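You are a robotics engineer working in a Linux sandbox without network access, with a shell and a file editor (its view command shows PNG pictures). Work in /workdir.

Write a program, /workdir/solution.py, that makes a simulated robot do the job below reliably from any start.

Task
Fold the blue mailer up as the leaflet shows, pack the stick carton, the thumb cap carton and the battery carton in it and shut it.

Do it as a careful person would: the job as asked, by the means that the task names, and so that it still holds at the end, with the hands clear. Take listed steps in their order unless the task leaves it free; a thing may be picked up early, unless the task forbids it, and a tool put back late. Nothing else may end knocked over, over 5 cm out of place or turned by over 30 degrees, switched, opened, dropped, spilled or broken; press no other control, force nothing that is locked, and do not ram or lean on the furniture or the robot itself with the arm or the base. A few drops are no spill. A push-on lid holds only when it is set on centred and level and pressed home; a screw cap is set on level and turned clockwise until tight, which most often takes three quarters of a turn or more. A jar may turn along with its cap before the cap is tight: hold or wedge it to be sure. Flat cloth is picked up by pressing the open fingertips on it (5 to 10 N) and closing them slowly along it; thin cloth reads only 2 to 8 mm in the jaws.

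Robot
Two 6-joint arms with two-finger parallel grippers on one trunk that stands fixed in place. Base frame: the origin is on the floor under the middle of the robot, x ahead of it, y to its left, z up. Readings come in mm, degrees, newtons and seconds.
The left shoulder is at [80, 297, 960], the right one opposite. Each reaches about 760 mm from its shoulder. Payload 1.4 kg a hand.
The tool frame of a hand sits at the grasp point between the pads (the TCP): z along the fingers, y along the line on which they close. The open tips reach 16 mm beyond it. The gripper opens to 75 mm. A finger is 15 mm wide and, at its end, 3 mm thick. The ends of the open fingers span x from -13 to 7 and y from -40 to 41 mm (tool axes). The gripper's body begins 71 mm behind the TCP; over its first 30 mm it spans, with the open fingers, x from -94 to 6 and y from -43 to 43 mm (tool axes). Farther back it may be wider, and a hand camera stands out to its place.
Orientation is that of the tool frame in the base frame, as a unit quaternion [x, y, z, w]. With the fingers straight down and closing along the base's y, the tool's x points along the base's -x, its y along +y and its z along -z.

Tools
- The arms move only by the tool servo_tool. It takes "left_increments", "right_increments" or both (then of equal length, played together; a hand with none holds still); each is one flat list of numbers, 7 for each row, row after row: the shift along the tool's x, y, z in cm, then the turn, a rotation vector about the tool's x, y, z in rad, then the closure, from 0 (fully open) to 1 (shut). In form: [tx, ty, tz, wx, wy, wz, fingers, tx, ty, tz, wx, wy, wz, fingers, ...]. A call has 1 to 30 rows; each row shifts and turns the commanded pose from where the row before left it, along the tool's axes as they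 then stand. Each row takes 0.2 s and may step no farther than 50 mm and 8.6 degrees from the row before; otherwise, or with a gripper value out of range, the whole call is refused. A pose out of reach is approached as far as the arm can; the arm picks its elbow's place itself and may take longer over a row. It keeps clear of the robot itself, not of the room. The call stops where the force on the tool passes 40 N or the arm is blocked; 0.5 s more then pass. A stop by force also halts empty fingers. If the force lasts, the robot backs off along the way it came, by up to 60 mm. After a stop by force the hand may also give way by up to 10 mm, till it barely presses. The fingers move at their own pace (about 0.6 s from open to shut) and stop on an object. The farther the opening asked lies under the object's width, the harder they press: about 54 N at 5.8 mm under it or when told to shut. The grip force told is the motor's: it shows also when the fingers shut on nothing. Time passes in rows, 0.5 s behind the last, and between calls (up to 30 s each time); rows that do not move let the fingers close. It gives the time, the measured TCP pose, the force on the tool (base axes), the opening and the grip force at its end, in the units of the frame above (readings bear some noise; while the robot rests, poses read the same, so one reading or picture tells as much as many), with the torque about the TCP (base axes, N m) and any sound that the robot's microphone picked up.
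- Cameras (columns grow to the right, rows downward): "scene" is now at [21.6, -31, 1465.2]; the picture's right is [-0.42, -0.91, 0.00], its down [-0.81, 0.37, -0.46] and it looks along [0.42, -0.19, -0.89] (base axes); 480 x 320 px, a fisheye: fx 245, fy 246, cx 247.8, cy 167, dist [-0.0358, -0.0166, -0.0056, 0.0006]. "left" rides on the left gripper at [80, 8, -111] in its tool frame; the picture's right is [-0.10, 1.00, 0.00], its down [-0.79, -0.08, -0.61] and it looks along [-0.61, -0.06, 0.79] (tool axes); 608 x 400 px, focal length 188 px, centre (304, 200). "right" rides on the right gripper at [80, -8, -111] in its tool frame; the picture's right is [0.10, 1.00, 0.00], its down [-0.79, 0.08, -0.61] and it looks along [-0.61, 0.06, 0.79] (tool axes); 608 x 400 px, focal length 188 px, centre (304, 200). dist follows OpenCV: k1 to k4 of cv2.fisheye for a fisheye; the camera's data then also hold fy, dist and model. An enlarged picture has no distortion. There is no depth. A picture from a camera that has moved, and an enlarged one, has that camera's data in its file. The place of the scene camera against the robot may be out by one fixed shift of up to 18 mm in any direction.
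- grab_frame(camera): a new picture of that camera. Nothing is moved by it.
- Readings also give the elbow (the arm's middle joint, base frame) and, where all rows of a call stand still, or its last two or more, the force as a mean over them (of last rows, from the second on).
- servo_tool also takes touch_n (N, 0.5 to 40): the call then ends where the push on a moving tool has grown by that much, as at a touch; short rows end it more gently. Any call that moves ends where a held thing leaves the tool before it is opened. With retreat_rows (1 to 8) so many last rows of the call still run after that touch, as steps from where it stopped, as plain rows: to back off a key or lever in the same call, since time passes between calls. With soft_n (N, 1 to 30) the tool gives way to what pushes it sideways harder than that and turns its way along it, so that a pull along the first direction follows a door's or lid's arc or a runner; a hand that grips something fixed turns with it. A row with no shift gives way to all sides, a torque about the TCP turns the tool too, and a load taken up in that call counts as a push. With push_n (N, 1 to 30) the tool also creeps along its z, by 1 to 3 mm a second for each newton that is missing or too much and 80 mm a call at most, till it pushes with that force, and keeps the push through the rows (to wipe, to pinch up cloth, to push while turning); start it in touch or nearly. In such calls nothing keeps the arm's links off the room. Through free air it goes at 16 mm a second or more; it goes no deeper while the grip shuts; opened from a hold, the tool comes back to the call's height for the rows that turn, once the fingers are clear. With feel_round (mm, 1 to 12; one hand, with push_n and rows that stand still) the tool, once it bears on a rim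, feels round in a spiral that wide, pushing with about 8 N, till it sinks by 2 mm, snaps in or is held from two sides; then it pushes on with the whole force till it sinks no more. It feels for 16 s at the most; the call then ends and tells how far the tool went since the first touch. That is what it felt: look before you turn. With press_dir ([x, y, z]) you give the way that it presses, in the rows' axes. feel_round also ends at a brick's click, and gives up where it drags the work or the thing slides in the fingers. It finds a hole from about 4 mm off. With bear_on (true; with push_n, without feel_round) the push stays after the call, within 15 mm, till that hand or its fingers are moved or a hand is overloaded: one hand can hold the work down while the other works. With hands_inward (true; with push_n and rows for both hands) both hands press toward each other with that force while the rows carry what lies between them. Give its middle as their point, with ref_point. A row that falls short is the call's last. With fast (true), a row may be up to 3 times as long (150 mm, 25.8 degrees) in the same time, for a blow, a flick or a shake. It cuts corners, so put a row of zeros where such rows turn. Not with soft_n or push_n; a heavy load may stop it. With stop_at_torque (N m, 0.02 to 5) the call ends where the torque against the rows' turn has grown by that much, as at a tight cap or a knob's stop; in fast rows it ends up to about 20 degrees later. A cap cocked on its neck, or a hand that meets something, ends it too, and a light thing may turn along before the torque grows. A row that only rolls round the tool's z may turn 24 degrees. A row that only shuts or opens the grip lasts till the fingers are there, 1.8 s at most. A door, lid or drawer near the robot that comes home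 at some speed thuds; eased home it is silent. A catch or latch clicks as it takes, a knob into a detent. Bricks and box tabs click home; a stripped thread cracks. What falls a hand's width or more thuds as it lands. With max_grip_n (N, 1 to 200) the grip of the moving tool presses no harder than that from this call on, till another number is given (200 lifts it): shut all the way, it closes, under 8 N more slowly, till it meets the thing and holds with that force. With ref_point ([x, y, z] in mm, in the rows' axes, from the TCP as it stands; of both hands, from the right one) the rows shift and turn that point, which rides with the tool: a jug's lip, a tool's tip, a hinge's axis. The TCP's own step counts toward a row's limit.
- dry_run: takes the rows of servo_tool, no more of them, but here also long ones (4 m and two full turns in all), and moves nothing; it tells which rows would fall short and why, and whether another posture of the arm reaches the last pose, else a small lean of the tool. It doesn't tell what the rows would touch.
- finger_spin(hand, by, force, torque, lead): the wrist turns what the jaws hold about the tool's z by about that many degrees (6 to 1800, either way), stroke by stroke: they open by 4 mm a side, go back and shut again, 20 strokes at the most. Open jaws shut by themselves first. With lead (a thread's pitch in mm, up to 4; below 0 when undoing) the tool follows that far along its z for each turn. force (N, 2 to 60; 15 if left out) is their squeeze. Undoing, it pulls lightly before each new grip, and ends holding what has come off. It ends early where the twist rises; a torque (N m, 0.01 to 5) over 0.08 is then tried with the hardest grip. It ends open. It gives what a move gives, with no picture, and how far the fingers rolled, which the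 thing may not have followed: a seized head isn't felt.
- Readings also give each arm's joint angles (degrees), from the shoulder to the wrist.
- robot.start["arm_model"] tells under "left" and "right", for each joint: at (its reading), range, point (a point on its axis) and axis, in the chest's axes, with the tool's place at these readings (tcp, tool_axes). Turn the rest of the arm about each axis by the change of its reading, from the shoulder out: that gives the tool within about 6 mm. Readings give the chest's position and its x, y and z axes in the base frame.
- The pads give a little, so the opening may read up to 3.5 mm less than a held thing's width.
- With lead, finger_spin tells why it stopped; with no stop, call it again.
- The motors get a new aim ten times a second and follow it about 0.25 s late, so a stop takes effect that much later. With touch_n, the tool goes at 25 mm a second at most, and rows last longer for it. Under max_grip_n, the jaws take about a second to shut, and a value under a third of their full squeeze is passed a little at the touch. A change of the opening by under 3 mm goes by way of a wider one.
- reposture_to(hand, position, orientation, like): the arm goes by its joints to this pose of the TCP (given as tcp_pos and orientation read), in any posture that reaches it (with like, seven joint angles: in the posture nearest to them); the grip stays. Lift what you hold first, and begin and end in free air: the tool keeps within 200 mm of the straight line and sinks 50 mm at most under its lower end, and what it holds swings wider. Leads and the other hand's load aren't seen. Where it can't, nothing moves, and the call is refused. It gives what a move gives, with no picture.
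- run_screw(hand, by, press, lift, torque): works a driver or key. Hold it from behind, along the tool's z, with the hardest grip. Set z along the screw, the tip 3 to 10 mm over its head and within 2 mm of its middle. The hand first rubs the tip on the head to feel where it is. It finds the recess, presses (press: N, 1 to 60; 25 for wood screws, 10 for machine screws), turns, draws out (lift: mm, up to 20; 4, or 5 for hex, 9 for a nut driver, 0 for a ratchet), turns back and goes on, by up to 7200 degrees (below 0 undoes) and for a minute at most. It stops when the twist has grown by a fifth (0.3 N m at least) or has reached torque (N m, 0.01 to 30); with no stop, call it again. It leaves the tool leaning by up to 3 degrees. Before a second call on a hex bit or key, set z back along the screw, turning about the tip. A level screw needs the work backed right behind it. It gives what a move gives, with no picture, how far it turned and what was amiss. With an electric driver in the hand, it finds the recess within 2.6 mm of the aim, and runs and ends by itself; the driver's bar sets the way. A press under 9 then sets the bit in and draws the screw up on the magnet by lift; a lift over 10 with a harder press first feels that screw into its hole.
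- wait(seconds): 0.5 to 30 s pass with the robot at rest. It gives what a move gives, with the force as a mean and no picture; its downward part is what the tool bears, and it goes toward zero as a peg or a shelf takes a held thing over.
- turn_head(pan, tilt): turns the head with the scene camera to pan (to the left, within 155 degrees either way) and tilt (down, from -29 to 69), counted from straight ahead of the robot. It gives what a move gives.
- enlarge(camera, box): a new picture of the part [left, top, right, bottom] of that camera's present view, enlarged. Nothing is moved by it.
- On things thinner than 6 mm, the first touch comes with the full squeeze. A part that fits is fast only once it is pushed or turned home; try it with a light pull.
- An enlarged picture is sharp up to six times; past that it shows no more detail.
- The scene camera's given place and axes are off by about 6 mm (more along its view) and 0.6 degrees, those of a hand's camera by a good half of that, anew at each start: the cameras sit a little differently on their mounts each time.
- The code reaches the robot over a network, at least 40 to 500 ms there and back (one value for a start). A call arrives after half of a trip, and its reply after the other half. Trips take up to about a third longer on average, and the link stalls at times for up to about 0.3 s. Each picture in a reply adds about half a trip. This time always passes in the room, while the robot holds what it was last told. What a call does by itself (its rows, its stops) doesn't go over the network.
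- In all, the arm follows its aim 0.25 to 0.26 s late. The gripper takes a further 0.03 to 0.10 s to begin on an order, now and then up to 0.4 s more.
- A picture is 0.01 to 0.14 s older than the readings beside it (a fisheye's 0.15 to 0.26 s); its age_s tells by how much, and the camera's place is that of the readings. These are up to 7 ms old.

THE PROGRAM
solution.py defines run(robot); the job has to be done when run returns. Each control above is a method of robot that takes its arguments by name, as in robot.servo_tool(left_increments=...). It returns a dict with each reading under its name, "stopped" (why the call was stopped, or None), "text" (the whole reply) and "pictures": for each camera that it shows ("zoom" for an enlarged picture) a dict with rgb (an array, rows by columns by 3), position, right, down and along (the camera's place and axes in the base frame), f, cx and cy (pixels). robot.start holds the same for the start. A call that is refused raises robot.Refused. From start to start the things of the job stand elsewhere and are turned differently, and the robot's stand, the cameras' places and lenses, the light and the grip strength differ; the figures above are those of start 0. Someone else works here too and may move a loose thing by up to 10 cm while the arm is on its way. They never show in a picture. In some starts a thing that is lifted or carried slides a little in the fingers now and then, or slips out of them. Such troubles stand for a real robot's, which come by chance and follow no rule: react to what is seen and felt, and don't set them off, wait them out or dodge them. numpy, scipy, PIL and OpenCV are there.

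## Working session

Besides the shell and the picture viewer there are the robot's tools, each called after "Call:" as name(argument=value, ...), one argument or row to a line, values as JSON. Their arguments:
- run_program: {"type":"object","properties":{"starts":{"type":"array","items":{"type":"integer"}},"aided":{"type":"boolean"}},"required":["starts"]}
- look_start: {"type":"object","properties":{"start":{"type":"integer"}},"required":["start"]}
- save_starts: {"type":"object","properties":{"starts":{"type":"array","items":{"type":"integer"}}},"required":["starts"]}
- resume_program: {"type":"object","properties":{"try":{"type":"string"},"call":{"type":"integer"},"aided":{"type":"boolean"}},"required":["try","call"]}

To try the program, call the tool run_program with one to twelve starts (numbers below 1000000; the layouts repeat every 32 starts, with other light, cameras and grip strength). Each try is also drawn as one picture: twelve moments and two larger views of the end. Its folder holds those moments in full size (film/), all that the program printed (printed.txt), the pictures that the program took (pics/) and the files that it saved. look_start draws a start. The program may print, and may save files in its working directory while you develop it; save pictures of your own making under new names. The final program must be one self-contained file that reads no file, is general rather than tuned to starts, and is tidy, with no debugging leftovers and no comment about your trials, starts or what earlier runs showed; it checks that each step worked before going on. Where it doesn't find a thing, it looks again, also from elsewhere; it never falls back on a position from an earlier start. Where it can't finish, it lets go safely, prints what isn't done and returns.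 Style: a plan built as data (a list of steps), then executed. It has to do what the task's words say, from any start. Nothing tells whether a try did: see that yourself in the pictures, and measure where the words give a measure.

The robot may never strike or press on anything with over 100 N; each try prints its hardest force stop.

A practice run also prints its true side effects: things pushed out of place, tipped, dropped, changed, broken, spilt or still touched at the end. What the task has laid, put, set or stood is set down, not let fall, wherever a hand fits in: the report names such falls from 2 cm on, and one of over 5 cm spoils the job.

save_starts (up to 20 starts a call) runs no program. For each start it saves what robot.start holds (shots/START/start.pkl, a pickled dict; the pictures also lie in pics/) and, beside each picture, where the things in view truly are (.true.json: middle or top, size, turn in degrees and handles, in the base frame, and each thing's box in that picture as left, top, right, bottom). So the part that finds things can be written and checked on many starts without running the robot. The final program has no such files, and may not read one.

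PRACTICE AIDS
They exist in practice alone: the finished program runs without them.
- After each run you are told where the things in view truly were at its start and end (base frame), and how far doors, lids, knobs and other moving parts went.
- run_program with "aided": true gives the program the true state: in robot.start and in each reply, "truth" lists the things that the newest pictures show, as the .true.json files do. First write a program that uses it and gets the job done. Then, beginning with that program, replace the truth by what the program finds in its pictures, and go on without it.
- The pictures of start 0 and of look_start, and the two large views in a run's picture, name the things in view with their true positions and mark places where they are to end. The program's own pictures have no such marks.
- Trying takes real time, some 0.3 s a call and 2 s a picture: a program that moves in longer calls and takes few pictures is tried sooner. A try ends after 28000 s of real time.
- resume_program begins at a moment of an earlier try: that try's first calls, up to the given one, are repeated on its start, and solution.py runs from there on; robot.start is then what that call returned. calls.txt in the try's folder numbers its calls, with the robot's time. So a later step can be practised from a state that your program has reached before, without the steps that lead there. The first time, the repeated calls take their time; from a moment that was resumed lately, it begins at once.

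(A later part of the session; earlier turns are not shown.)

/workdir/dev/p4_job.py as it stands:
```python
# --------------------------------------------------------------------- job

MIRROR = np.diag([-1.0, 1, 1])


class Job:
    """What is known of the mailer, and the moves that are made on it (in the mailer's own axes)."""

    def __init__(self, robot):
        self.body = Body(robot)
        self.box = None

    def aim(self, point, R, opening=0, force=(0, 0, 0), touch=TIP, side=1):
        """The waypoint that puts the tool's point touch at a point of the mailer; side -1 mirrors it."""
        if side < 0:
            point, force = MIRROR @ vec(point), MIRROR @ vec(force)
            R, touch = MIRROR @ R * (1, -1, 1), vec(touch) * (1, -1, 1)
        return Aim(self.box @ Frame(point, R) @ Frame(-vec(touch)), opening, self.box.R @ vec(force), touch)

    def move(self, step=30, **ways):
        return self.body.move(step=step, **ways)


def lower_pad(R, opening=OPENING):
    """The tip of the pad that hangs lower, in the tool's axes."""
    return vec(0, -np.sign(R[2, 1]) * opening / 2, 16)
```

```bash
cd /workdir; cat src/p6_fold.py
```

```text
# ------------------------------------------------------- folding the mailer

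ON_BASE = Hold((62, 10, 3), turned(ALONG, y=43), 20, 60, touch=HEEL)
BEHIND_CREASE = Hold((58, 116, 3), turned(ALONG, y=30, x=1.5), 22, OPENING, touch=(7, 37.5, 16),
                     way=((0, 0, 90), (0, 0, 12)))
ON_SIDE = Hold((158, 0, 3), turned(ALONG, y=38), 22, 70, touch=(6, 0, 15))
ON_RIM = Hold((83, -22, 74), turned(ACROSS, x=22, y=24), 20, 0, touch=HEEL, way=((28, 0, 70), (10, 0, 25), (3, 0, 8)))
FRONT_TOP = Hold((40, -53, 71.5), turned(ALONG, y=28), 3, 40, BOARD, touch=(0, 1.5, -6), way=((0, 0, 90), (0, 0, 40)))
FRONT_END = Hold((54, -51.5, 51), turned(ALONG, y=40), 12, 40, BOARD, way=((90, -15, 110), (0, 0, 70), (0, 0, 35)))
FRONT_CORNER = Hold((52, -51.5, 60), turned(ALONG, y=53), 18, 36, BOARD, way=((110, 0, 60), (35, 0, 40), (10, 0, 22)))
BACK_EAR = Hold((85, 26.5, 39.5), turned(ACROSS, x=46), 15, 36, BOARD, way=((0, -60, 67),))
SIDE_WALL = Hold((84.8, -3, 38), turned(ACROSS, x=37), 14, 40, 9.5, way=((80, -40, 110), (0, -20, 70), (0, 0, 40)))

SHUTTING = {"lid": (-30, 95), "tuck": (40, 100)}


def springs(angle):
    """The part (in radians) of a first bend by this angle that a crease springs back by."""
    return np.radians(min(angle, 0.44 * angle + 5.5))


def resistance(angle):
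    """How hard a fresh crease resists a bend by this angle, in the measure of springs."""
    return np.interp(angle, (0, 10, 22, 90, 150), (0, 0.45, 0.72, 0.8, 1.25))


def lid_frame(lid, wall=90):
    return hinge((0, 51.5, 1.5), X, wall) @ hinge((0, 122.3, 1.5), X, lid)


def tuck_frame(lid, tuck, wall=90):
    return lid_frame(lid, wall) @ hinge((0, 221.9, 1.5), X, tuck)


def carry_mailer(job, hand, station, doubts=()):
    """Move the mailer over the table by the panel that the hand pinches."""
    for _ in range(3):
        if job.is_at(station, 10, 3):
            break
        way = [hand.holding(), hand.holding(0, 8 * Z)]
        hand.anchor, job.box = station @ job.box.inverse() @ hand.anchor, station
        hand.go(way + [hand.holding(0, 8 * Z).slowly(12), hand.holding(3).slowly()])
        job.look(doubts)
    hand.bear_down()


def steady(job, hand, hold, doubts=()):
    """Free this hand, the other holding the mailer; bring the mailer back if it has strayed."""
    hand.relieve(hold, doubts)
    if not job.is_at(work_station(job), 14, 6):
        carry_mailer(job, hand.other, work_station(job), doubts)


def lift_front(job):
    """Span the front wall, one fingertip pressed on its crease and the other pad at its edge, and tip the hand."""
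    hand = job.left

    def spanning(angle, opening=OPENING, force=0, up=0, width=69):
        return hand.aim((30, -52, BOARD + up), turned(ALONG, y=4, x=-angle), opening, (0, force / 10, -force),
                        (4, -width / 2, 16))

    job.right.park()
    hand.go(hand.reach([spanning(-4, up=up, width=OPENING) for up in (50, 14)])
            + [spanning(-4, force=2, width=OPENING).slowly(), spanning(-4, force=18, width=OPENING)], grip=FULL_GRIP)
    hand.go([spanning(-4, 62, 18)] * 5 + [spanning(angle, 62, 18) for angle in (*np.arange(-3.5, 4, 0.75), 5, 7, 9)]
            + [spanning(angle, 62, 18) for angle in range(12, 37, 3)], grip=8)
    hand.go([spanning(36, OPENING, 6)] * 3 + [spanning(34), spanning(25, up=30), spanning(10, up=90)], grip=FULL_GRIP)
    hand.park()
    job.angles["front"] = 13
    job.look({"front": (0, 40)})


def raise_front(job):
    """Get a pad below the lifted edge of the front wall, push the wall upright, and pinch it."""
    if job.angles["front"] < 8:
        lift_front(job)
    hand, first = job.left, np.clip(job.angles["front"], 8, 88)

    def raising(angle, push=0, opening=OPENING, shift=STILL):
        along, up = vec(0, -cos(angle), sin(angle)), vec(0, sin(angle), cos(angle))
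        depth = np.interp(angle, (45, 85), (min(20, 72 * sin(first) - 1), 22))
        R = turned(ALONG, y=np.interp(angle, (20, 60), (20, 28)), x=np.interp(angle, (30, 90), (16, 0)))
        force = -push * along + np.interp(angle, (0, 12, 40, 90), (0, 2, 3, 3.5)) * up * (push > 0)
        return hand.aim(vec(40, -51.5, 1.5) + 70.8 * along - 1.5 * up + shift, R, opening, force,
                        (7 - 7 * depth / 22, max(opening, 3) / 2, 16 - depth))

    job.right.take(ON_BASE)
    hand.free()
    hand.begin(FRONT_TOP)
    hand.go(hand.reach([raising(first, shift=(0, -12, 40)), raising(first, shift=(0, -12, 10))])
            + [raising(first, shift=-12 * Y).slowly(), raising(first).slowly(), raising(first, 4), raising(first, 7)]
            + [raising(angle, np.interp(angle, (30, 50, 80), (7, 4, 0.1))) for angle in np.arange(first + 3, 90, 3)]
            + [raising(90, 0.1, opening) for opening in (OPENING, 55, 40, 30, 20, 10, 0, 0, 0)], grip=FULL_GRIP)
    hand.bear_down()
    job.angles["front"] = 88
    job.right.release()
    job.look()


def hold_front(job):
    """See that the left hand has the front wall upright by its top."""
    if job.left.hold is not FRONT_TOP:
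        job.left.park()
        job.look({"front": (0, 110), "back": (0, 95)})
        raise_front(job)


def fold_back(job):
    """Hold the back wall down and turn the base over it by the front wall; set the base down again."""
    hand, holder = job.left, job.right

    def tilted(tilt, pitch, force):
        top = vec(40, 51.5 - 103 * cos(tilt), 1.5 + 103 * sin(tilt)) + turn(X * pitch) @ vec(0, -1.5, 70)
        return hand.aim(top, turned(FRONT_TOP.R, x=pitch), 0, force, FRONT_TOP.touch)

    def bending(tilt, onto_crease=0):
        bend = springs(tilt) + np.radians(np.interp(tilt, (0, 50, 90, 150), (-42, 8, 25, 45)))
        push = 0.5 + 2.72 * bend + np.interp(tilt, (130, 155), (0, 4))
        return tilted(tilt, np.interp(tilt, (80, 135), (0, -3)),
                      turn(-X * tilt) @ vec(0, onto_crease, push))

    hold_front(job)
    carry_mailer(job, hand, tilt_station(job))
    holder.take(BEHIND_CREASE)
    hand.go([bending(tilt) for tilt in range(5, 121, 5)] + [bending(120, 8)] * 2)
    way = [holder.holding(0, shift) for shift in (STILL, STILL, 8 * Z, (50, 45, 28), (180, 55, 128), (290, -60, 178))]
    holder.hold = holder.anchor = None
    holder.go(way)
    hand.go([bending(tilt, 7) for tilt in range(125, 146, 5)])
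    job.body.wait(30)
    hand.go([tilted(tilt, np.interp(tilt, (0, 20, 60, 100, 140), (10, 28, 42, 40, 0)),
                    -Z * np.interp(tilt, (40, 70, 100, 140), (4, 3, 2, 6))) for tilt in range(140, -1, -5)]
            + [hand.holding(6)])
    job.angles["back"] = 65
    job.look({"back": (0, 95)})


def overfold_front(job):
    """Bend the front wall far inward, so that it stays upright; pinch it again by its end."""
    hand = job.left

    def pushing(angle, force=0, opening=30, gap=0):
        up, out = vec(0, -cos(angle), sin(angle)), vec(0, -sin(angle), -cos(angle))
        drag = np.interp(angle, (90, 110, 140), (1, 2, 0)) * (force > 3)
        return hand.aim(vec(30, -51.5, 1.5) + 53 * up + (1.5 + gap) * out, FRONT_TOP.R, opening,
                        -force * out - drag * up, (5, opening / 2, 16))

    def effort(angle):
        return 5.3 * min(springs(angle), np.radians(angle - 48)) + np.interp(angle, (125, 155), (0, 9))

    hold_front(job)
    carry_mailer(job, hand, front_station(job), {"back": (40, 95)})
    job.right.take(ON_SIDE)
    hand.begin(FRONT_END)
    hand.go([pushing(90, 2, 0)] * 2 + [pushing(90, 3, opening) for opening in (15, 30, 30)]
            + [pushing(angle, effort(angle)) for angle in range(95, 156, 5)])
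    job.body.wait(15)
    hand.go([pushing(angle, (angle - 90) / 10) for angle in range(150, 89, -10)] + [pushing(90, gap=13)]
            + [hand.holding(opening=30).slowly(12)] + [hand.holding(opening=width) for width in (20, 10, 0, 0, 0)])
    hand.bear_down()
    job.right.release()
    job.angles.update({"right front ear": -20, "left front ear": -20})
    carry_mailer(job, hand, work_station(job), {"back": (40, 95), "right front ear": (-40, 10),
                                                "left front ear": (-40, 10)})


def fold_ear(job, hand, wall):
    """Push an ear far inward with the shut fingers while the other hand holds the front wall."""
    end, name = (1 if wall == "back" else -1), f"{hand.name} {wall} ear"

    def pushing(angle, force=0, gap=0, shift=STILL):
        along, out = vec(cos(angle), -end * sin(angle), 0), vec(sin(angle), end * cos(angle), 0)
        if wall == "back":
            R = turned(ACROSS, y=52, z=np.interp(angle, (-30, 60, 150), (0, -8, -35)))
            gap += np.interp(angle, (0, 90, 150), (8, 3, 7))
        else:
            R = turned(ALONG, y=45, z=np.interp(angle, (0, 90, 150), (-32, -15, 8)))
            gap += np.interp(angle, (0, 90, 150), (6, 6, 8))
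        slope = turn(X * end * (job.angles[wall] - 90))
        height, down = np.interp(angle, (20, 90), (15, 20)), np.interp(angle, (50, 90), (0.3, 0))
        return hand.aim(vec(85, 51.5 * end, 1.5) + slope @ (height * Z + 37 * along + gap * out) + shift, R, 0,
                        -force * (out + down * Z))

    steady(job, hand, FRONT_END, {"back": (40, 95)})
    first, last = int(min(job.angles[name], 0)) - 5, 153 if wall == "back" else 145
    hand.go(hand.reach([pushing(first, gap=14, shift=(50, 0, 35)), pushing(first, gap=14), pushing(first)])
            + [pushing(angle, 0.5 + 3.2 * resistance(angle - first)) for angle in range(first + 4, last + 1, 4)])
    job.body.wait(4)
    hand.go([pushing(angle, (angle - 90) / 20) for angle in range(last - 5, 89, -10)]
            + [pushing(85, gap=15), pushing(85, gap=15, shift=(50, 0, 70))])
    job.angles[name] = 85
    job.look({name: (-30, 120), "back": (40, 95)})


def raise_back(job, hand):
    """Pinch a back ear and pull the back wall upright by it."""
    def by_ear(wall, opening=0, force=0, back=0):
        slope = hinge((0, 51.5, 1.5), X, wall - 90)
        R = slope.R @ BACK_EAR.R
        return hand.aim(slope(BACK_EAR.point) - back * R[:, 2], R, opening, -force * Z)

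    steady(job, hand, FRONT_END, {"back": (40, 95)})
    first = job.angles["back"]
    hand.begin(BACK_EAR)
    hand.go(hand.reach([by_ear(first, 36, back=70), by_ear(first, 36, back=40)]) + [by_ear(first, 36).slowly(10)]
            + [by_ear(first, opening) for opening in (25, 12, 0, 0, 0)], grip=FULL_GRIP)
    hand.go([by_ear(wall, force=(wall - first) / 4) for wall in np.linspace(first, 90, 6)])
    hand.bear_down()
    hand.other.release()
    job.angles.update({"back": 88, f"{hand.name} back ear": 90})
    job.look({"back": (50, 100), "front": (60, 100)})


def side_axes(pitch):
    return turned(ACROSS, x=np.interp(pitch, (50, 55), (37, 28)), y=pitch)


def under_side(hand, angle, opening=0, force=1.5, out=0, up=0):
    """A fingertip under the side flap, which is raised by this angle."""
    radius = np.interp(angle, (20, 70, 97), (116, 110, 103))
    return hand.aim((88.2 + radius * cos(angle) + out, -3, 1.5 + radius * sin(angle) + up),
                    side_axes(np.interp(angle, (35, 70), (55, 50))), opening,
                    force * vec(-sin(angle), 0, cos(angle)), (0, opening / 2, 16))


def way_under_side(hand):
    return [under_side(hand, 5, 0, 0, out, up) for out, up in ((72, 60), (62, 5), (57, 0))]


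def astride(hand, pitch, width, height, force=(-3, 0, -2), opening=None):
    """The fingers astride the side wall, this far apart, the outer pad on its outside."""
    return hand.aim((89.7, -4, height), side_axes(pitch), width if opening is None else opening, force,
                    (0, -width / 2, 16))


def loosen_side(job, hand, hold):
    """While the other hand lifts the mailer, get under the side flap; bend it up so that it stays off the table."""
    holder, wall = hand.other, f"{hand.name} wall"
    steady(job, hand, hold)
    above, low, lowest = way_under_side(hand)
    job.body.move({holder.name: [holder.holding(), holder.holding(0, 30 * Z, y=8).slowly(8)],
                   hand.name: hand.reach([above])})
    hand.go([low, lowest.slowly(), under_side(hand, 5, 0, 0).slowly(8)])
    holder.go([holder.holding(0, 5 * Z).slowly(8), holder.holding().slowly(), holder.holding(hold.force)])
    job.angles[wall] = 12
    job.look({wall: (0, 25)})
    hand.go([under_side(hand, angle) for angle in range(12, 61, 6)], step=12)
    hand.go([under_side(hand, angle, 0, 0) for angle in range(50, 9, -10)] + [low, above])
    job.angles[wall] = 25
    job.look({wall: (0, 50)})


def roll_side(job, hand, hold):
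    """Raise the outer wall and roll the inner wall down over the ears."""
    if hold is BACK_EAR:
        if hand.other.hold is not hold:
            raise_back(job, hand.other)
        hand.relieve(hold)
    else:
        steady(job, hand, hold)
    above, low, lowest = way_under_side(hand)
    hand.go(hand.reach([above, low]) + [lowest.slowly(), under_side(hand, 5, 0, 0).slowly(12)])
    hand.go([under_side(hand, angle) for angle in range(12, 73, 6)]
            + [under_side(hand, *pose) for pose in ((78, 30), (84, 60), (97, 60))]
            + [astride(hand, *pose) for pose in ((50, 60, 52), (40, 58, 42), (25, 49, 38), (10, 38, 28), (3, 34, 22),
                                                 (0, 34, 12, (-1, 0, -3)))], step=12)
    lock_side(job, hand)


def lock_side(job, hand):
    """Squeeze the double wall, draw the inner wall down and press on the top till the tab clicks into its slot."""
    def on_top(height, force=0, y=-10):
        return hand.aim((84, y, height), turned(ALONG, y=20, x=18), 0, -force * Z, (3, 0, 16))

    hand.go([astride(hand, 0, width, 20, -X) for width in (26, 18)] + [astride(hand, 0, 11, 20, STILL, 0)] * 5, grip=26)
    hand.go([hand.arm.aim.opened(13)] * 2)
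    hand.go([astride(hand, 0, 10, 24, STILL, opening) for opening in (13, 0, 0, 0, 0, 0)]
            + [astride(hand, 0, 10, height, -force * Z, 0)
               for height, force in ((22, 4), (19, 8), (16, 11), (13, 14), (11, 15), (10, 15), (10, 15))], grip=6)
    hand.go([astride(hand, 0, 10, 13, STILL, opening) for opening in (0, 25, 25, 25, 25)]
            + [astride(hand, 0, 10, 100, STILL, 25).shifted(job.box.R @ Y * -25)], grip=FULL_GRIP)
    hand.go([on_top(100, y=-25), on_top(86), on_top(75, 2).slowly()] + [on_top(75, 27)] * 3
            + [on_top(75), on_top(110)])
    job.angles.update({f"{hand.name} {panel}": 90 for panel in ("wall", "top", "inner", "front ear", "back ear")})
    job.look({f"{hand.name} wall": (30, 95)})


def open_wide(job):
    """Bend the lid back to make room for the hand, and stand the box where the cartons can be put in."""
    hand = job.right

    def pushing(lid, force=0, gap=0):
        frame = lid_frame(lid)
        return hand.aim(frame((55, 187, BOARD + gap)), turned(ALONG, y=35, x=45 + lid / 5), 0, -force * frame.R[:, 2],
                        (3, 0, 16))

    hand.relieve(SIDE_WALL)
    hand.go(hand.reach([pushing(0, gap=25), pushing(0, gap=5)])
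            + [pushing(-lid, 3 * resistance(lid)) for lid in range(0, 53, 4)], step=12)
    job.body.wait(2)
    hand.go([pushing(lid) for lid in (-40, -25, -10)] + [pushing(0, gap=25)])
    hand.park()
    job.angles.update({"back": 84, "lid": -22})
    carry_mailer(job, job.left, packing_station(job), LEANING)
    job.left.park()
    job.look(LEANING)


def fold_tuck(job):
    """Pinch the tuck flap and bend it far over, the lid leaning back."""
    hand = job.right

    def by_tuck(lid, tuck, opening=0, back=0, force=0):
        wall, slant = np.interp(lid, (0, 14), (job.angles["back"], 90)), np.interp(tuck, (0, 100), (46, 80))
        frame = tuck_frame(lid, tuck, wall)
        R = lid_frame(max(0, lid + tuck + wall - 90)).R @ tool_axes((-cos(slant), -sin(slant), 0), X)
        return hand.aim(frame((38, 254.9, 1.5)) - back * R[:, 2], R, opening, force * vec(0, cos(lid), sin(lid)))

    def bending(tuck):
        lid = np.interp(tuck, (0, 40, 130), (first, min(first, -8), -42))
        return by_tuck(lid, tuck, force=2.4 * springs(tuck) + 2.8 * springs(-lid))

    job.left.take(FRONT_CORNER)
    carry_mailer(job, job.left, work_station(job), LEANING)
    job.look(LEANING)
    first = job.angles["lid"]
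    hand.go(hand.reach([by_tuck(first, 0, 40, 55).shifted(job.box.R @ X * 20), by_tuck(first, 0, 40, 45)])
            + [by_tuck(first, 0, 40).slowly(10)] + [by_tuck(first, 0, opening) for opening in (25, 12, 0, 0, 0)],
            grip=FULL_GRIP)
    if not hand.pinches():
        raise Failed("the fingers have not got the tuck flap")
    hand.go([bending(tuck) for tuck in range(5, 131, 5)])
    job.body.wait(15)
    hand.go([by_tuck(*angles) for angles in np.linspace((-42, 130), (14, 66), 12)]
            + [by_tuck(4, 66, opening) for opening in (0, 30, 30, 30)] + [by_tuck(4, 66, 30, 50)])
    job.angles.update({"lid": 0, "tuck": 68})
    job.look({**LEANING, "tuck": (0, 100)})


def fold_wing(job, hand):
    """Push a wing of the lid round with one pad and squeeze it against the lid."""
    def pushing(angle, force=0, gap=0, shift=STILL):
        along, out = vec(cos(angle), -sin(angle), 0), vec(sin(angle), cos(angle), 0)
        gap += np.interp(angle, (0, 30, 90, 120), (9, 4, 1.5, 1.5))
        point = vec(76.7, 51.5, 103) + np.interp(angle, (90, 150), (38, 34)) * along + gap * out + shift
        opening = np.interp(angle, (20, 80), (10, 56))
        if angle > 80:
            opening = min(opening, np.interp(angle, (90, 115), (90, 53.5)) - point[1])
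        R = turned(ALONG, y=64, z=np.interp(angle, (0, 110), (-8, -3)))
        return hand.aim(point, R, opening, -force * out, (0, opening / 2, 16))

    def effort(angle):
        return 0.5 + 3.75 * resistance(angle) * np.interp(angle, (100, 135), (1, 0.4))

    steady(job, hand, FRONT_CORNER, LEANING)
    hand.go(hand.reach([pushing(0, gap=18, shift=(50, 0, 70)), pushing(0, gap=18, shift=40 * X), pushing(0, gap=18)])
            + [pushing(angle, effort(angle) * (angle > 0)) for angle in range(0, 91, 5)], grip=FULL_GRIP)
    hand.go([pushing(angle, effort(angle)) for angle in range(95, 161, 5)], step=12)
    job.body.wait(6)
    hand.go([pushing(angle) for angle in range(150, 89, -10)] + [pushing(88, gap=25), pushing(88, gap=70)])
    name = f"{hand.name} wing"
    job.angles[name] = 92
    job.look({**LEANING, name: (0, 120)})


def shut_lid(job):
    """Span lid and tuck flap, bring them over with the flap squeezed in, and press the lid down."""
    hand = job.right

    def spanning(lid, tuck, opening=None, force=0, pull=0, up=0, pitch=None):
        front, rear = tuck_frame(lid, tuck)((20, 261.9, 0)), lid_frame(lid)((20, 190.3, 0))
        on_lid = pitch is not None
        pitch = pitch if on_lid else heading((rear - front)[1:])
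        opening = opening or np.linalg.norm(rear - front)
        R = turned(ALONG, y=np.interp(pitch, (-50, -20, 10), (65, 54, 36)), x=pitch,
                   z=np.interp(pitch, (-50, -10), (-15, 0)))
        away = turn(X * pitch) @ Z
        return hand.aim((rear if on_lid else (front + rear) / 2) + up * away, R, opening,
                        -force * away - pull * vec(0, cos(lid), sin(lid)), (7, -opening / 2 * on_lid, 16))

    job.left.take(ON_RIM)
    if hand.hold:
        hand.release()
    job.look(SHUTTING)
    lid, tuck = job.angles["lid"], job.angles["tuck"]
    hand.go(hand.reach([spanning(lid, tuck, OPENING, up=up).shifted(job.box.R @ X * aside)
                        for up, aside in ((10, 100), (14, 50), (8, 0))])
            + [spanning(lid, tuck, OPENING).slowly(8), spanning(lid, tuck)], grip=FULL_GRIP)
    hand.go([spanning(*angles, force=1.5, pull=1) for angles in np.linspace((lid, tuck + 4), (40, 100), 10)]
            + [spanning(42, angle, force=1.5, pull=1) for angle in (104, 108, 112, 116, 120, 120, 120)]
            + [spanning(angle, 120, force=1.5, pull=1.5) for angle in range(45, 61, 3)], step=12)
    hand.go([spanning(62, 105, opening, 3, pitch=pitch) for opening, pitch in ((55, 18), (65, 8), (OPENING, 0))]
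            + [spanning(angle, 100, OPENING, 5, pitch=0).slowly(6) for angle in range(66, 91, 4)]
            + [spanning(90, 90, OPENING, 14, pitch=0)] * 3)
    job.body.wait(10)
    hand.go([spanning(90, 90, OPENING, up=up, pitch=0) for up in (0, 100)])
    job.angles.update({"back": 90, "lid": 90, "tuck": 90})
    job.left.release()
    job.together(Hand.parking)
    job.look(SHUTTING)
```

```bash
cd /workdir; cat src/p0_geom.py src/p1_arm.py
```

```text
import itertools
import re

import cv2
import numpy as np
from scipy.optimize import least_squares
from scipy.spatial.transform import Rotation

HANDS = {"left": 1, "right": -1}
X, Y, Z = np.eye(3)


class Failed(Exception):
    """A step that could not be done."""


# ---------------------------------------------------------------- geometry

def vec(*values):
    return np.hstack(values).astype(float)


def unit(v):
    v = np.asarray(v, float)
    return v / np.linalg.norm(v)


def turn(rotvec):
    """Rotation matrix of a rotation vector in degrees."""
    return cv2.Rodrigues(np.radians(np.asarray(rotvec, float)))[0]


def turn_of(R):
    """Rotation vector, in degrees, of a rotation matrix."""
    return np.degrees(Rotation.from_matrix(R).as_rotvec())


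def cos(deg):
    return np.cos(np.radians(deg))


def sin(deg):
    return np.sin(np.radians(deg))


def heading(v):
    return np.degrees(np.arctan2(v[1], v[0]))


def wrap(deg, period=360):
    return (deg + period / 2) % period - period / 2


def lean(azimuth, tilt):
    """The downward direction, leant by tilt so that it points toward azimuth."""
    return vec(sin(tilt) * cos(azimuth), sin(tilt) * sin(azimuth), -cos(tilt))


def tool_axes(z, x):
    """Tool axes with the fingers along z and the camera's side toward x."""
    z = unit(z)
    y = unit(np.cross(z, x))
    return np.column_stack([np.cross(y, z), y, z])


class Frame:
    """A rigid placement: origin p and axes R."""

    def __init__(self, p=(0, 0, 0), R=np.eye(3)):
        self.p, self.R = np.array(p, float), np.array(R, float)

    def __call__(self, points):
        return np.asarray(points, float) @ self.R.T + self.p

    def __matmul__(self, other):
        return Frame(self(other.p), self.R @ other.R)

    def inverse(self):
        return Frame(-self.R.T @ self.p, self.R.T)

    def toward(self, other, share):
        return Frame(self.p + share * (other.p - self.p), self.R @ turn(share * turn_of(self.R.T @ other.R)))


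def level_frame(x, y, z, yaw):
    return Frame((x, y, z), turn(Z * yaw))


# -------------------------------------------------------------- kinematics

WRIST_TO_TCP = vec(44, 0, 166.3)
TIP = vec(0, 0, 16)
OPENING = 75.0


def shoulder(hand):
    return vec(60, 300 * HANDS[hand], 960)


def chain(hand, q):
    """Tool frame, joint points and joint axes at the angles q."""
    s = HANDS[hand]
    links = (((0, 0, 0), -s * Z, 0), ((20, 0, 0), Y, 0), ((0, 0, 264), Y, 0),
             ((-60, 0, 245), Y, 0), ((0, 0, 74), -s * X, 90), ((0, 0, 0), -s * Z, 0))
    p, R, points, axes = shoulder(hand), np.eye(3), [], []
    for angle, (link, axis, zero) in zip(q, links):
        p = p + R @ link
        points.append(p)
        axes.append(R @ axis)
        R = R @ turn(axis * (angle - zero))
    return Frame(p + R @ WRIST_TO_TCP, R), np.array(points), np.array(axes)


def solve_joints(hand, tool):
    """Joint angles for a tool frame, and how far (degrees) they stay from their limits."""
    s = HANDS[hand]
    wrist = tool(-WRIST_TO_TCP) - shoulder(hand)
    yaw = heading(wrist)
    M = turn(-Z * yaw) @ tool.R
    pitch = wrap(np.degrees(np.arctan2(M[0, 2], M[2, 2])) - 120) + 120
    side = -np.degrees(np.arcsin(np.clip(M[1, 2], -1, 1)))
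    roll = np.degrees(np.arctan2(M[1, 0], M[1, 1]))
    r, z = np.hypot(*wrist[:2]) - 20 - 74 * sin(pitch), wrist[2] - 74 * cos(pitch)
    upper, fore, span = 264.0, 252.24, np.hypot(r, z)
    bend = np.arccos(np.clip((span ** 2 - upper ** 2 - fore ** 2) / (2 * upper * fore), -1, 1))
    lift = np.degrees(np.arctan2(r, z) - np.arctan2(fore * np.sin(bend), upper + fore * np.cos(bend)))
    elbow = np.degrees(bend) + 13.76
    q = vec(-s * yaw, lift, elbow, pitch - lift - elbow, 90 - s * side, -s * roll)
    margin = min(88 - abs(q[3]), 88 - abs(side), 118 - abs(roll), 175 - elbow, (upper + fore - span) / 2)
    return q, margin


HAND_POINTS = np.array([(0, 0, 10), (88, 0, -124), (-70, 0, -85), (-44, 0, -130), (-20, 45, -65), (-20, -45, -65),
                        -WRIST_TO_TCP])
HAND_RADII = vec(0, 3, 24, 15, 0, 0, 15)


def chest_clearance(tool):
    """How far (mm) the hand stays from the robot's chest."""
    points = tool(HAND_POINTS)
    return (np.hypot(np.maximum(points[:, 0] - 135, 0), np.maximum(points[:, 2] - 875, 0)) - 42 - HAND_RADII).min()


def joint_torques(points, axes, at, force):
    return np.cross(axes, at - points) @ force / 1000


def gravity_torques(tool, points, axes):
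    masses = ((1.5, points[1:3].mean(0), 2), (1.0, points[2:4].mean(0), 3), (0.45, points[3], 3),
              (0.4, points[4], 4), (0.7, tool((-40, 0, -95)), 6))
    return sum(joint_torques(points, axes, at, -9.81 * kg * Z) * (np.arange(6) < n) for kg, at, n in masses)


# -------------------------------------------------------------------- arms

STIFFNESS = np.radians([80, 80, 80, 15, 10, 10])
TRAIL = vec(0.22, 0.75, 0.45, 0.33, 0.45, 0.38)
SAG = vec(0, 0.1, 0.1, 0.45, 0.15, 0)


class Aim:
    """A waypoint: a tool frame, the opening and the force that the fingertips are to give."""

    def __init__(self, tool, opening=0.0, force=(0, 0, 0), touch=TIP, step=None):
        self.tool, self.opening, self.force = tool, float(opening), np.array(force, float)
        self.touch, self.step = np.array(touch, float), step

    def slowly(self, step=4):
        return Aim(self.tool, self.opening, self.force, self.touch, step)

    def toward(self, other, share):
        return Aim(self.tool.toward(other.tool, share), self.opening + share * (other.opening - self.opening),
                   self.force + share * (other.force - self.force), self.touch + share * (other.touch - self.touch))

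    def shifted(self, shift, force=(0, 0, 0)):
        return Aim(Frame(self.tool.p + shift, self.tool.R), self.opening, force, self.touch)

    def opened(self, opening):
        return Aim(self.tool, opening, self.force, self.touch)


class Arm:
    """One arm: what it reads, what it was told, and how both differ from where it truly is."""

    def __init__(self, hand, reply):
        self.hand = hand
        self.errors, self.sightings = np.zeros(18), []
        self.read(reply)
        self.settle()

    def read(self, reply):
        self.reading = Frame(reply[self.hand + "_tcp_pos"],
                             Rotation.from_quat(reply[self.hand + "_orientation"]).as_matrix())
        self.opening = reply[self.hand + "_grip_width"]
        self.force = vec(reply[self.hand + "_wrist_force"])

    def settle(self):
        """Take the measured pose as the commanded one, as the robot does after a stop."""
        self.command = self.reading
        self.aim = Aim(self.tool, getattr(self, "aim", self).opening)
        self.joints = solve_joints(self.hand, self.reading)[0]
        self.slack, self.sure = np.zeros(6), False

    def base_error(self, errors):
        pivot = shoulder(self.hand)
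        return Frame(pivot + errors[:3], turn(errors[3:6])) @ Frame(-pivot)

    def true_tool(self, reading, errors):
        q = solve_joints(self.hand, reading)[0]
        q = q + errors[6:12] + SAG * gravity_torques(*chain(self.hand, q))
        return self.base_error(errors) @ chain(self.hand, q)[0]

    def mount_error(self, errors):
        return Frame(errors[12:15], turn(errors[15:18]))

    @property
    def tool(self):
        return self.true_tool(self.reading, self.errors)

    def camera_error(self):
        return self.tool @ self.mount_error(self.errors) @ self.reading.inverse()

    def joints_for(self, tool):
        q, margin = solve_joints(self.hand, self.base_error(self.errors).inverse() @ tool)
        return q - self.errors[6:12] - SAG * gravity_torques(*chain(self.hand, q)), margin

    def margin(self, aims):
        room = []
        for aim in aims:
            q, margin = self.joints_for(aim.tool)
            tool = chain(self.hand, q)[0]
            room.append(min(solve_joints(self.hand, tool)[1], chest_clearance(tool)) if margin > 0 else margin)
        return min(room)

    def swing(self, aim):
        """Waypoints to an aim along a straight line of the joints."""
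        start, end = (solve_joints(self.hand, a.tool)[0] for a in (self.aim, aim))
        count = int(np.abs(end - start).max() / 6) + 1
        return [Aim(chain(self.hand, start + (end - start) * i / count)[0], aim.opening, step=45)
                for i in range(1, count)] + [aim]

    def path(self, aims, usual):
        """The waypoints filled in so that no step is longer than step mm or 6 degrees."""
        filled, last = [], self.aim
        for aim in aims:
            step = aim.step or usual
            length = max(np.linalg.norm(aim.tool.p - last.tool.p) / step,
                         np.linalg.norm(turn_of(last.tool.R.T @ aim.tool.R)) / (step / 5.5 if step > 33 else min(6, step / 3)),
                         np.linalg.norm(aim.force - last.force) / 5)
            count = max(1, int(np.ceil(length - 1e-6)))
            filled += [last.toward(aim, (i + 1) / count) for i in range(count)]
            last = aim
        return filled

    def rows_to(self, aim):
        """Servo rows to one waypoint, leading the joints by their friction and by the wanted force."""
        q = self.joints_for(aim.tool)[0]
        tool, points, axes = chain(self.hand, q)
        self.slack = np.clip(self.slack + 2 * (q - self.joints), -TRAIL, TRAIL)
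        lead = joint_torques(points, axes, tool(aim.touch), aim.force) / STIFFNESS
        goal = chain(self.hand, q + self.slack + lead)[0]
        size = max(np.linalg.norm(goal.p - self.command.p) / 48,
                   np.linalg.norm(turn_of(self.command.R.T @ goal.R)) / 8.4)
        count, start, rows = max(1, int(np.ceil(size))), self.command, []
        for i in range(count):
            following = start.toward(goal, (i + 1) / count)
            step = self.command.inverse() @ following
            rows.append([*step.p / 10, *np.radians(turn_of(step.R)), np.clip(1 - aim.opening / OPENING, 0, 1)])
            self.command = following
        self.aim, self.joints = aim, q
        return rows


class Body:
    """The robot with both arms and its cameras."""

    def __init__(self, robot):
        self.robot = robot
        self.arms = {hand: Arm(hand, robot.start) for hand in HANDS}
        self.head_error = Frame()
        self.gains = {camera: np.ones(3) for camera in ("scene", *HANDS)}
        self.reply, self.wide, self.clicks = robot.start, None, 0

    def note(self, reply):
        self.reply = reply
        self.clicks += "heard: click" in reply["text"]
        for arm in self.arms.values():
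            arm.read(reply)

    def wait(self, seconds):
        self.note(self.robot.wait(seconds=seconds))

    def move(self, ways, step=30, grip=None):
        """Play lists of waypoints together, one list for each hand named."""
        paths = {hand: self.arms[hand].path(aims, step) for hand, aims in ways.items()}
        for _ in range(6):
            aims = {hand: arm.aim for hand, arm in self.arms.items()}
            reached = self.play(paths, grip)
            if reached is None:
                return
            for arm in self.arms.values():
                arm.settle()
            if "left the tool" not in (self.reply["stopped"] or ""):
                break
            paths = {hand: paths[hand][reached:] or paths[hand][-1:] if hand in paths else [aims[hand]]
                     for hand in HANDS}
        raise Failed(self.reply["stopped"] or "a pose was out of reach")

    def play(self, paths, grip):
        """Send the rows of these paths; the number of the waypoint at which the robot stopped, if it did."""
        rows, owners = {hand: [] for hand in paths}, []
        for i in range(max(map(len, paths.values()))):
            for hand, path in paths.items():
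                rows[hand] += self.arms[hand].rows_to(path[min(i, len(path) - 1)])
            owners += [i] * (max(map(len, rows.values())) - len(owners))
            for played in rows.values():
                played += [[0] * 6 + played[-1][6:]] * (len(owners) - len(played))
        for first in range(0, len(owners), 30):
            self.note(self.robot.servo_tool(**({"max_grip_n": grip} if grip else {}), **{
                hand + "_increments": [float(v) for row in played[first:first + 30] for v in row]
                for hand, played in rows.items()}))
            if self.reply["stopped"] or "out of reach" in self.reply["text"]:
                row = re.search(r"row (\d+)", self.reply["stopped"] or self.reply["text"])
                return owners[min(first + int(row[1]) - 1, len(owners) - 1)] if row else 0
        return None

    def find_command(self, hand):
        """After a stop the commanded pose is known only roughly: come to rest from two sides and correct it."""
        arm, misses = self.arms[hand], []
        here = arm.aim
        for swing in (1.5, -1.5):
            aside = Aim(chain(hand, solve_joints(hand, here.tool)[0] + swing)[0], here.opening)
            self.move({hand: [aside, aside, here, here]})
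            misses.append(arm.reading @ chain(hand, arm.joints)[0].inverse())
        print("   resync", hand, [m(arm.reading.p) - arm.reading.p for m in misses], [turn_of(m.R).round(1).tolist() for m in misses])  # DBG
        arm.command, arm.sure = misses[0].toward(misses[1], 0.5) @ arm.command, True

    def picture(self, camera):
        error = self.head_error if camera == "scene" else self.arms[camera].camera_error()
        return View(self.robot.grab_frame(camera=camera)["pictures"][camera], error, self.gains[camera])

    def balanced_picture(self, camera):
        """A picture of the blank, after which this camera's colours are balanced."""
        view = self.picture(camera)
        gain = view.card_gain()
        self.gains[camera] = self.gains[camera] * gain
        view.balance(gain)
        return view

    def face(self, pan, tilt):
        self.note(self.robot.turn_head(pan=pan, tilt=tilt))
        self.wide = self.balanced_picture("scene")

    def close_up(self, point, radius):
        """An enlarged picture from the head of what lies within radius of a point."""
        middle = self.wide.project(point)
        half = self.wide.f * radius / np.linalg.norm(point - self.wide.frame.p)
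        height, width = self.wide.rgb.shape[:2]
        box = np.clip(vec(middle - half, middle + half), 0, (width, height) * 2)
        data = self.robot.enlarge(camera="scene", box=[int(v) for v in box])["pictures"]["zoom"]
        return View(data, self.head_error, self.gains["scene"])

    def correct_head(self, change):
        self.head_error = change @ self.head_error
        self.wide.frame = change @ self.wide.frame
```

```bash
cd /workdir; cat src/p4_job.py src/p7_plan.py src/dbg.py
```

```text
# ------------------------------------------------------- hands at the work

ALONG, ACROSS = tool_axes(-Z, X), tool_axes(-Z, -Y)
HEEL = vec(7, 0, 16)
STILL = np.zeros(3)
FULL_GRIP = 200


def turned(R, **angles):
    """Tool axes turned about the mailer's axes, one after the other."""
    for axis, angle in angles.items():
        R = turn(np.eye(3)["xyz".index(axis)] * angle) @ R
    return R


class Hold:
    """A way of holding the mailer down: a pinch on a panel this thick or, with no thickness, a press."""

    def __init__(self, point, R, force, opening, thickness=0, touch=TIP, way=((0, 0, 100), (0, 0, 12))):
        self.point, self.R, self.force, self.touch = vec(point), R, force, vec(touch)
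        self.opening, self.thickness, self.way = opening, thickness, [vec(shift) for shift in way]


class Hand:
    """One hand at work on the mailer. Poses are written for the right hand and mirrored for the left."""

    def __init__(self, job, name):
        self.job, self.name, self.side = job, name, SIDES[name]
        self.arm, self.hold, self.anchor = job.body.arms[name], None, None

    @property
    def other(self):
        return self.job.left if self.side > 0 else self.job.right

    def aim(self, point, R, opening=0, force=STILL, touch=TIP):
        """The waypoint that puts the tool's point touch at a point of the mailer."""
        if self.side < 0:
            point, force = MIRROR @ vec(point), MIRROR @ vec(force)
            R, touch = MIRROR @ R * (1, -1, 1), vec(touch) * (1, -1, 1)
        box = self.anchor or self.job.box
        return Aim(box @ Frame(point, R) @ Frame(-vec(touch)), opening, box.R @ vec(force), touch)

    def go(self, aims, step=30, grip=None):
        self.job.body.move({self.name: aims}, step, grip)

    def reach(self, aims):
        """These waypoints, with a swing through the air to the first."""
        return self.arm.swing(aims[0]) + aims[1:]

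    def miss(self):
        """How far the fingertips are from where they are to be, in the axes that poses are written in."""
        aim = self.arm.aim
        return (self.arm.tool(aim.touch) - aim.tool(aim.touch)) @ self.job.box.R * (self.side, 1, 1)

    def parking(self):
        return self.arm.swing(Aim(Frame((270, -400 * self.side, 970), tool_axes(-Z, -X))))

    def park(self):
        self.release()
        self.go(self.parking())
        if not self.arm.sure:
            self.job.body.find_command(self.name)

    def free(self):
        """Let go, and be ready for exact work."""
        self.release()
        if not self.arm.sure:
            self.park()

    def holding(self, force=0, shift=STILL, opening=None, **angles):
        hold = self.hold
        if opening is None:
            opening = 0 if hold.thickness else hold.opening
        return self.aim(hold.point + shift, turned(hold.R, **angles), opening, -force * Z, hold.touch)

    def pinches(self, thickness=BOARD):
        return thickness - 2.2 < self.arm.opening < thickness + 2.5

    def begin(self, hold):
        self.hold, self.anchor = hold, self.job.box

    def take(self, hold):
        """Take this hold, unless the hand has it, and bear down."""
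        if self.hold is not hold:
            self.free()
            self.begin(hold)
            way = self.reach([self.holding(0, shift, hold.opening) for shift in hold.way])
            if hold.thickness:
                way += [self.holding(opening=hold.opening).slowly(10)]
                way += [self.holding(opening=width) for width in (25, 12, 0, 0, 0)]
            else:
                way += [self.holding(2).slowly(), self.holding(5)]
            self.go(way, grip=FULL_GRIP)
        self.bear_down()

    def relieve(self, hold, doubts=()):
        """Have the other hand take this hold, so that this hand is free."""
        self.other.take(hold)
        if self.hold:
            self.free()
            self.job.look(doubts)

    def bear_down(self):
        if self.hold.thickness and not self.pinches(self.hold.thickness):
            self.release()
            raise Failed("the fingers have not got the card")
        self.go([self.holding(self.hold.force)])
        if not self.hold.thickness and self.miss()[2] < -20:
            self.release()
            raise Failed("the fingertips have slid off the card")

    def release(self):
        if self.hold:
            opening = self.hold.thickness + 22 if self.hold.thickness else None
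            way = [self.holding()] * 2 + [self.holding(opening=opening)] * 3 * bool(opening)
            way += [self.holding(0, shift, opening) for shift in self.hold.way[::-1]]
            self.hold = self.anchor = None
            self.go(way, grip=FULL_GRIP)

    def follow(self, box):
        """Tie the hold to where the mailer is seen, keeping the spot of the panel that the fingers are on."""
        self.anchor = box
        aim = self.holding()
        offset = self.arm.tool(aim.touch) - aim.tool(aim.touch)
        offset[2] = np.clip(offset[2], 0, 8) if self.hold.thickness else 0
        if self.hold.thickness:
            offset -= aim.tool.R[:, 1] * (offset @ aim.tool.R[:, 1])
        self.anchor = Frame(box.p + offset, box.R)

    def back_off(self):
        """After a step that went wrong: open a little, draw back along the fingers and rise."""
        self.hold = self.anchor = None
        self.arm.settle()
        tool = self.arm.aim.tool
        if tool.p[2] > self.job.table.height + 200:
            return
        here = Aim(tool, min(OPENING, self.arm.opening + 14))
        back = here.shifted(-50 * tool.R[:, 2])
        self.go([here] * 3 + [back.slowly(12), back.shifted(Z * 70)], grip=FULL_GRIP)


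class Job:
    """The robot and what it knows of the table, the mailer and the cartons."""

    def __init__(self, robot):
        self.body = Body(robot)
        self.right, self.left = Hand(self, "right"), Hand(self, "left")
        self.hands = (self.right, self.left)
        self.table, self.box, self.home = Table(USUAL_TABLE), None, STILL
        self.angles = dict.fromkeys(PANELS, 0.0)
        self.cartons = [Carton("stick carton", "orange", (62, 36, 17)),
                        Carton("thumb cap carton", "green", (52, 40, 16)),
                        Carton("battery carton", "white", (56, 36, 16))]
        self.packed, self.work_area = [], None

    def together(self, way, step=30):
        self.body.move({hand.name: way(hand) for hand in self.hands}, step)

    def station(self, x, y, from_front, from_right):
        """A place for the mailer: this far from the robot, or as much farther as the table's edges ask for."""
        return level_frame(max(x + self.home[0], self.table.front + from_front),
                           max(y + self.home[1], self.table.right + from_right), self.table.height, -90)

    def is_at(self, station, reach, angle):
        return (np.linalg.norm(self.box.p - station.p) < reach
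                and abs(turn_of(self.box.R @ station.R.T)[2]) < angle)

    def look_at_blank(self):
        """Find the flat blank. Its known size and its lying level correct the head's camera."""
        for attempt in range(3):
            if attempt or self.box is None:
                self.box = self.table.find_blank(self.body.picture("scene"))
            if self.box is not None:
                seen, _, count = fit_flat(self.body.close_up(self.box((0, 60, 0)), 290), self.box)
                if count > 250:
                    self.box = level_frame(*seen.p[:2], self.table.height, heading(seen.R[:, 0]))
                    self.body.correct_head(self.box @ seen.inverse())
                    return
        raise Failed("the flat blank is not in sight")

    def look(self, doubts=()):
        """See where the mailer stands and how the panels named in doubts, each with its range, are folded."""
        view = self.body.close_up(self.box((0, 40, 40)), 250)
        self.box, self.angles, misfit = fit_mailer(view, self.box, self.angles, dict(doubts))
        for hand in self.hands:
            if hand.hold:
                hand.follow(self.box)
        return misfit

    def look_for(self, carton):
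        """Find a carton on the table."""
        near = self.table.find_carton(self.body.picture("scene"), carton)
        carton.frame = None if near is None else carton.fit(self.body.close_up(near, 130), near)
        for place in LOOKOUTS:
            if carton.frame is None:
                self.right.go(self.right.reach([Aim(Frame(place, tool_axes(lean(20, 25), -X)))] * 2))
                view = self.body.picture("right")
                near = self.table.find_carton(view, carton)
                carton.frame = None if near is None else carton.fit(view, near)
                self.right.park()
        if carton.frame is None:
            raise Failed(f"the {carton.name} is not in sight")


USUAL_TABLE = 740.0
LOOKOUTS = ((470, -170, 930), (560, -90, 930), (380, -250, 930))


# ---------------------------------------------------------------- the plan

ATTEMPTS = 4


class Step:
    """One step of the plan.

    An action raises Failed if it sees or feels that it has not worked; check, if there is one, tests the outcome.
    Before another attempt, review takes a fresh look at whatever the failed one may have changed."""

    def __init__(self, name, action, check, review):
        self.name, self.action, self.check, self.review = name, action, check, review


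def make_plan(job):
    right, left = job.right, job.left

    def step(name, action, *arguments, check=None, review=lambda: None):
        return Step(name, lambda: action(job, *arguments), check, review)

    def fold(name, panel, least, action, *arguments, **doubts):
        return step(name, action, *arguments, check=lambda: job.angles[panel] >= least,
                    review=lambda: job.look({panel: (-30, 120), **doubts}))

    def roll(hand, hold, clicks):
        return step(f"roll the {hand.name} wall over", roll_side, hand, hold, check=lambda: job.body.clicks >= clicks,
                    review=lambda: job.look({f"{hand.name} {part}": (0, 110) for part in ("wall", "top", "inner")}))

    def packing(word, number):
        return step(f"pack the {word} carton", pack, number, check=lambda: len(job.packed) > number,
                    review=lambda: note_packed(job))

    return [
        step("find the blank", survey),
        step("calibrate the hands", calibrate_hands, OUTLOOKS[:4], check=lambda: calibrated(job)),
        step("clear the cartons away", clear_cartons),
        step("lay the blank square", slide_blank, check=lambda: job.is_at(flat_station(job), 20, 6),
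             review=job.look_at_blank),
        step("calibrate the hands at the work", calibrate_hands, OUTLOOKS, check=lambda: calibrated(job)),
        fold("lift the front wall's edge", "front", 8, lift_front),
        step("raise the front wall", hold_front),
        fold("fold the back wall up", "back", 52, fold_back),
        step("fold the front wall up", overfold_front, review=lambda: job.look({"back": (40, 95)})),
        *(fold(f"fold the {hand.name} {wall} ear in", f"{hand.name} {wall} ear", 55, fold_ear, hand, wall)
          for hand in (right, left) for wall in ("back", "front")),
        fold("loosen the left side flap", "left wall", 14, loosen_side, left, FRONT_END),
        step("set the back wall upright", raise_back, right,
             check=lambda: right.hold is BACK_EAR and job.angles["back"] >= 80,
             review=lambda: job.look({"back": (40, 100), "right back ear": (30, 120)})),
        roll(left, BACK_EAR, 1),
        fold("loosen the right side flap", "right wall", 14, loosen_side, right, SIDE_WALL),
        roll(right, SIDE_WALL, 2),
        step("open the box wide", open_wide, check=lambda: job.angles["back"] + job.angles["lid"] < 76,
             review=lambda: job.look(LEANING)),
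        *(packing(word, number) for number, word in enumerate(("first", "second", "third"))),
        fold("fold the tuck flap", "tuck", 48, fold_tuck, **LEANING),
        *(fold(f"fold the {hand.name} wing", f"{hand.name} wing", 70, fold_wing, hand) for hand in (right, left)),
        fold("shut the lid", "lid", 80, shut_lid),
    ]


def perform(job, step):
    """Try a step till its check passes; the reason if it never does."""
    for attempt in range(ATTEMPTS):
        try:
            for hand in job.hands:
                if not hand.hold:
                    hand.free()
            if attempt:
                step.review()
                if step.check and step.check():
                    return None
            step.action()
            if not step.check or step.check():
                return None
            reason = "its check failed"
        except Failed as failure:
            reason = str(failure)
            recover(job)
    return reason


def recover(job, let_go=False):
    """Bring the hands that hold nothing, or both, out of the work."""
    for hand in job.hands:
        if let_go or not hand.hold or not (hand.hold.thickness and hand.pinches(hand.hold.thickness)):
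            for action in (hand.release, hand.back_off, hand.park)[not let_go:]:
                try:
                    action()
                except Failed:
                    continue


def run(robot):
    job = Job(robot)
    plan = make_plan(job)
    for number, step in enumerate(plan):
        reason = perform(job, step)
        if reason:
            recover(job, let_go=True)
            print(f"Could not {step.name}: {reason}.")
            print("Not done:", ", ".join(later.name for later in plan[number:]))
            return
    print("The mailer is folded, packed and shut.")


# ================================================================== DEBUG
import pickle,base64,sys,zlib,types,copy,traceback,time as _time
np.set_printoptions(precision=0,suppress=True,linewidth=170)
_m=types.ModuleType('solmod'); sys.modules['solmod']=_m
for _k,_v in list(globals().items()):
    if isinstance(_v,type) and _v.__module__==Frame.__module__ and _v is not Frame: _v.__module__='solmod'; setattr(_m,_k,_v)
Frame.__module__='solmod'; _m.Frame=Frame
_out=open('log.txt','w'); _print=print
def print(*a,**k):
    _print(*a,**k,file=_out); _out.flush()
STATE=None; FIRST=None; STOP=None; LOUD=0; TRIES=None; EXTRA=None
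def short(n): return ''.join(w[0] for w in n.split()).upper().replace('BM','')
CODE={'FW':'front','BW':'back','L':'lid','TF':'tuck'}
for _s in('left','right'):
    for _c,_n in(('FE','front ear'),('BE','back ear'),('OW','wall'),('WT','top'),('IW','inner'),('LW','wing')): CODE[_s[0].upper()+_c]=f'{_s} {_n}'
NAME={v:k for k,v in CODE.items()}; KNOWN={}; LAST={}
def tthing(name): return KNOWN.get(name)
def tangles(full=False):
    o=[]
    for n,t in sorted(KNOWN.items()):
        if 'now' in t and (abs(t['now']-LAST.get(n,0))>3 or full and abs(t['now'])>3): o.append(f"{short(n)}={t['now']:.0f}"); LAST[n]=t['now']
    t=tthing('blue mailer')
    return (f"M({t['centre'][0]:.0f},{t['centre'][1]:.0f},{t['yaw']+90:.0f})"+(f" t{t['tilt']:.0f}" if t['tilt']>2 else '')+' ' if t else '')+' '.join(o)
class Spy:
    def __init__(s,r): s.r=r; s.start=r.start; s.n=0; s.see(r.start)
    def see(s,r): KNOWN.update({t['name']:t for t in r.get('truth') or []})
    def __getattr__(s,k):
        def f(**kw):
            s.n+=1; r=getattr(s.r,k)(**kw)
            for l in r.get('text','').splitlines():
                if k in('servo_tool','wait') and not l.startswith(('left_','right_','chest','head','time','stops so')) and 'joints allow' not in l and l.strip(): print('   >>',s.n,l[:120])
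            s.see(r); return r
        return f
class _P(pickle.Pickler):
    def persistent_id(s,o):
        if isinstance(o,Spy): return 'spy'
        if isinstance(o,Hold): return [k for k,v in globals().items() if v is o][0]
class _U(pickle.Unpickler):
    def persistent_load(s,p): return SPY if p=='spy' else globals()[p]
def save_state(job,i):
    import io
    b=job.body; keep=b.reply,b.wide; b.reply=None
    if b.wide: b.wide=copy.copy(b.wide); b.wide.rgb=np.zeros(b.wide.rgb.shape,np.uint8); b.wide.blue=None
    f=io.BytesIO(); _P(f).dump((job,SPY.n,i,DBG)); b.reply,b.wide=keep
    open(f'st_{i}.pkl','wb').write(zlib.compress(f.getvalue()))
DBG={'off':np.zeros(3)}
def box_err(job):
    t=tthing('blue mailer')
    if not t: return ''
    e=(job.box.p-DBG['off']-t['centre'])@job.box.R
    return f"e({e[0]:.0f},{e[1]:.0f},{wrap(heading(job.box.R[:,0])-t['yaw']):.0f})"
_look=Job.look
def look(job,doubts=(),*a,**k):
    r=_look(job,doubts,*a,**k)
    tr={CODE.get(short(n)):t['now'] for n,t in KNOWN.items() if 'now' in t}
    if LOUD>=1: print('    look',SPY.n,box_err(job),' '.join(f"{NAME[n]}={job.angles[n]:.0f}/{tr.get(n,np.nan):.0f}" for n in dict(doubts)),f'mis{job.misfit if hasattr(job,"misfit") else r:.0f}')
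    return r
Job.look=look
_blank=Job.look_at_blank
def look_at_blank(job):
    _blank(job); t=tthing('blue mailer')
    if t: DBG['off']=job.box.p-t['centre']
Job.look_at_blank=look_at_blank
_go=Hand.go
_recover=recover
def recover(job,*a,**k):
    e=sys.exc_info()
    if e[1]: print('  ! failed',SPY.n,str(e[1])[:90],[f'{f.name}:{f.lineno}' for f in traceback.extract_tb(e[2])[1:] if f.name not in('<lambda>','go','move','look')][:3],tangles())
    _recover(job,*a,**k)
def run(robot):
    global SPY,ATTEMPTS
    import io
    SPY=Spy(robot); first=0; t0=_time.time()
    if TRIES: ATTEMPTS=TRIES
    if STATE and robot.start['time']>1:
        job,SPY.n,first,d=min((_U(io.BytesIO(zlib.decompress(base64.b64decode(s)))).load() for s in STATE),key=lambda s:sum(np.linalg.norm(a.reading.p-robot.start[h+'_tcp_pos']) for h,a in s[0].body.arms.items()))
        DBG.update(d); job.body.reply=robot.start
        if FIRST is not None: first=FIRST
    else: job=Job(SPY)
    SPY.job=job
    if EXTRA: return EXTRA(job)
    for i,step in list(enumerate(make_plan(job)))[first:STOP]:
        save_state(job,i); chk=step.check
        def check():
            ok=chk()
            if not ok: print('  ! check',SPY.n,tangles())
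            return ok
        if chk: step.check=check
        reason=perform(job,step)
        if LOUD or reason: print(f'{i} {step.name[:26]} c{SPY.n} {_time.time()-t0:.0f}s',reason or '',tangles())
        if reason: _print(i,step.name,reason); return
    _print('END'); save_state(job,i+1); print('END',SPY.n,f'{_time.time()-t0:.0f}s',tangles(True))
SPLIT={}
def go(h,aims,*a,**k):
    f=sys._getframe(1).f_code.co_name; n=SPLIT.get(f)
    if not n: return _go3(h,f,aims,*a,**k)
    for i in range(0,len(aims),n): _go3(h,f,aims[i:i+n],*a,pic=True,**k)
def _go3(h,f,*a,pic=False,**k):
    _go(h,*a,**k)
    if pic or LOUD>=3 and h.job.box and f not in('park','release','calibrate_hands'): h.job.body.close_up((h.job.box((0,20,50))+h.arm.tool.p)/2,170); h.job.body.wait(0.5)
    if LOUD>=2 and h.job.box: print(f'      {SPY.n} {h.name[0]} {f}',h.job.box.inverse()(h.arm.aim.tool(h.arm.aim.touch))*(h.side,1,1) if pic else '',h.miss(),'F',h.arm.force@h.job.box.R*(h.side,1,1),f'w{h.arm.opening:.1f}',tangles())
Hand.go=go
```

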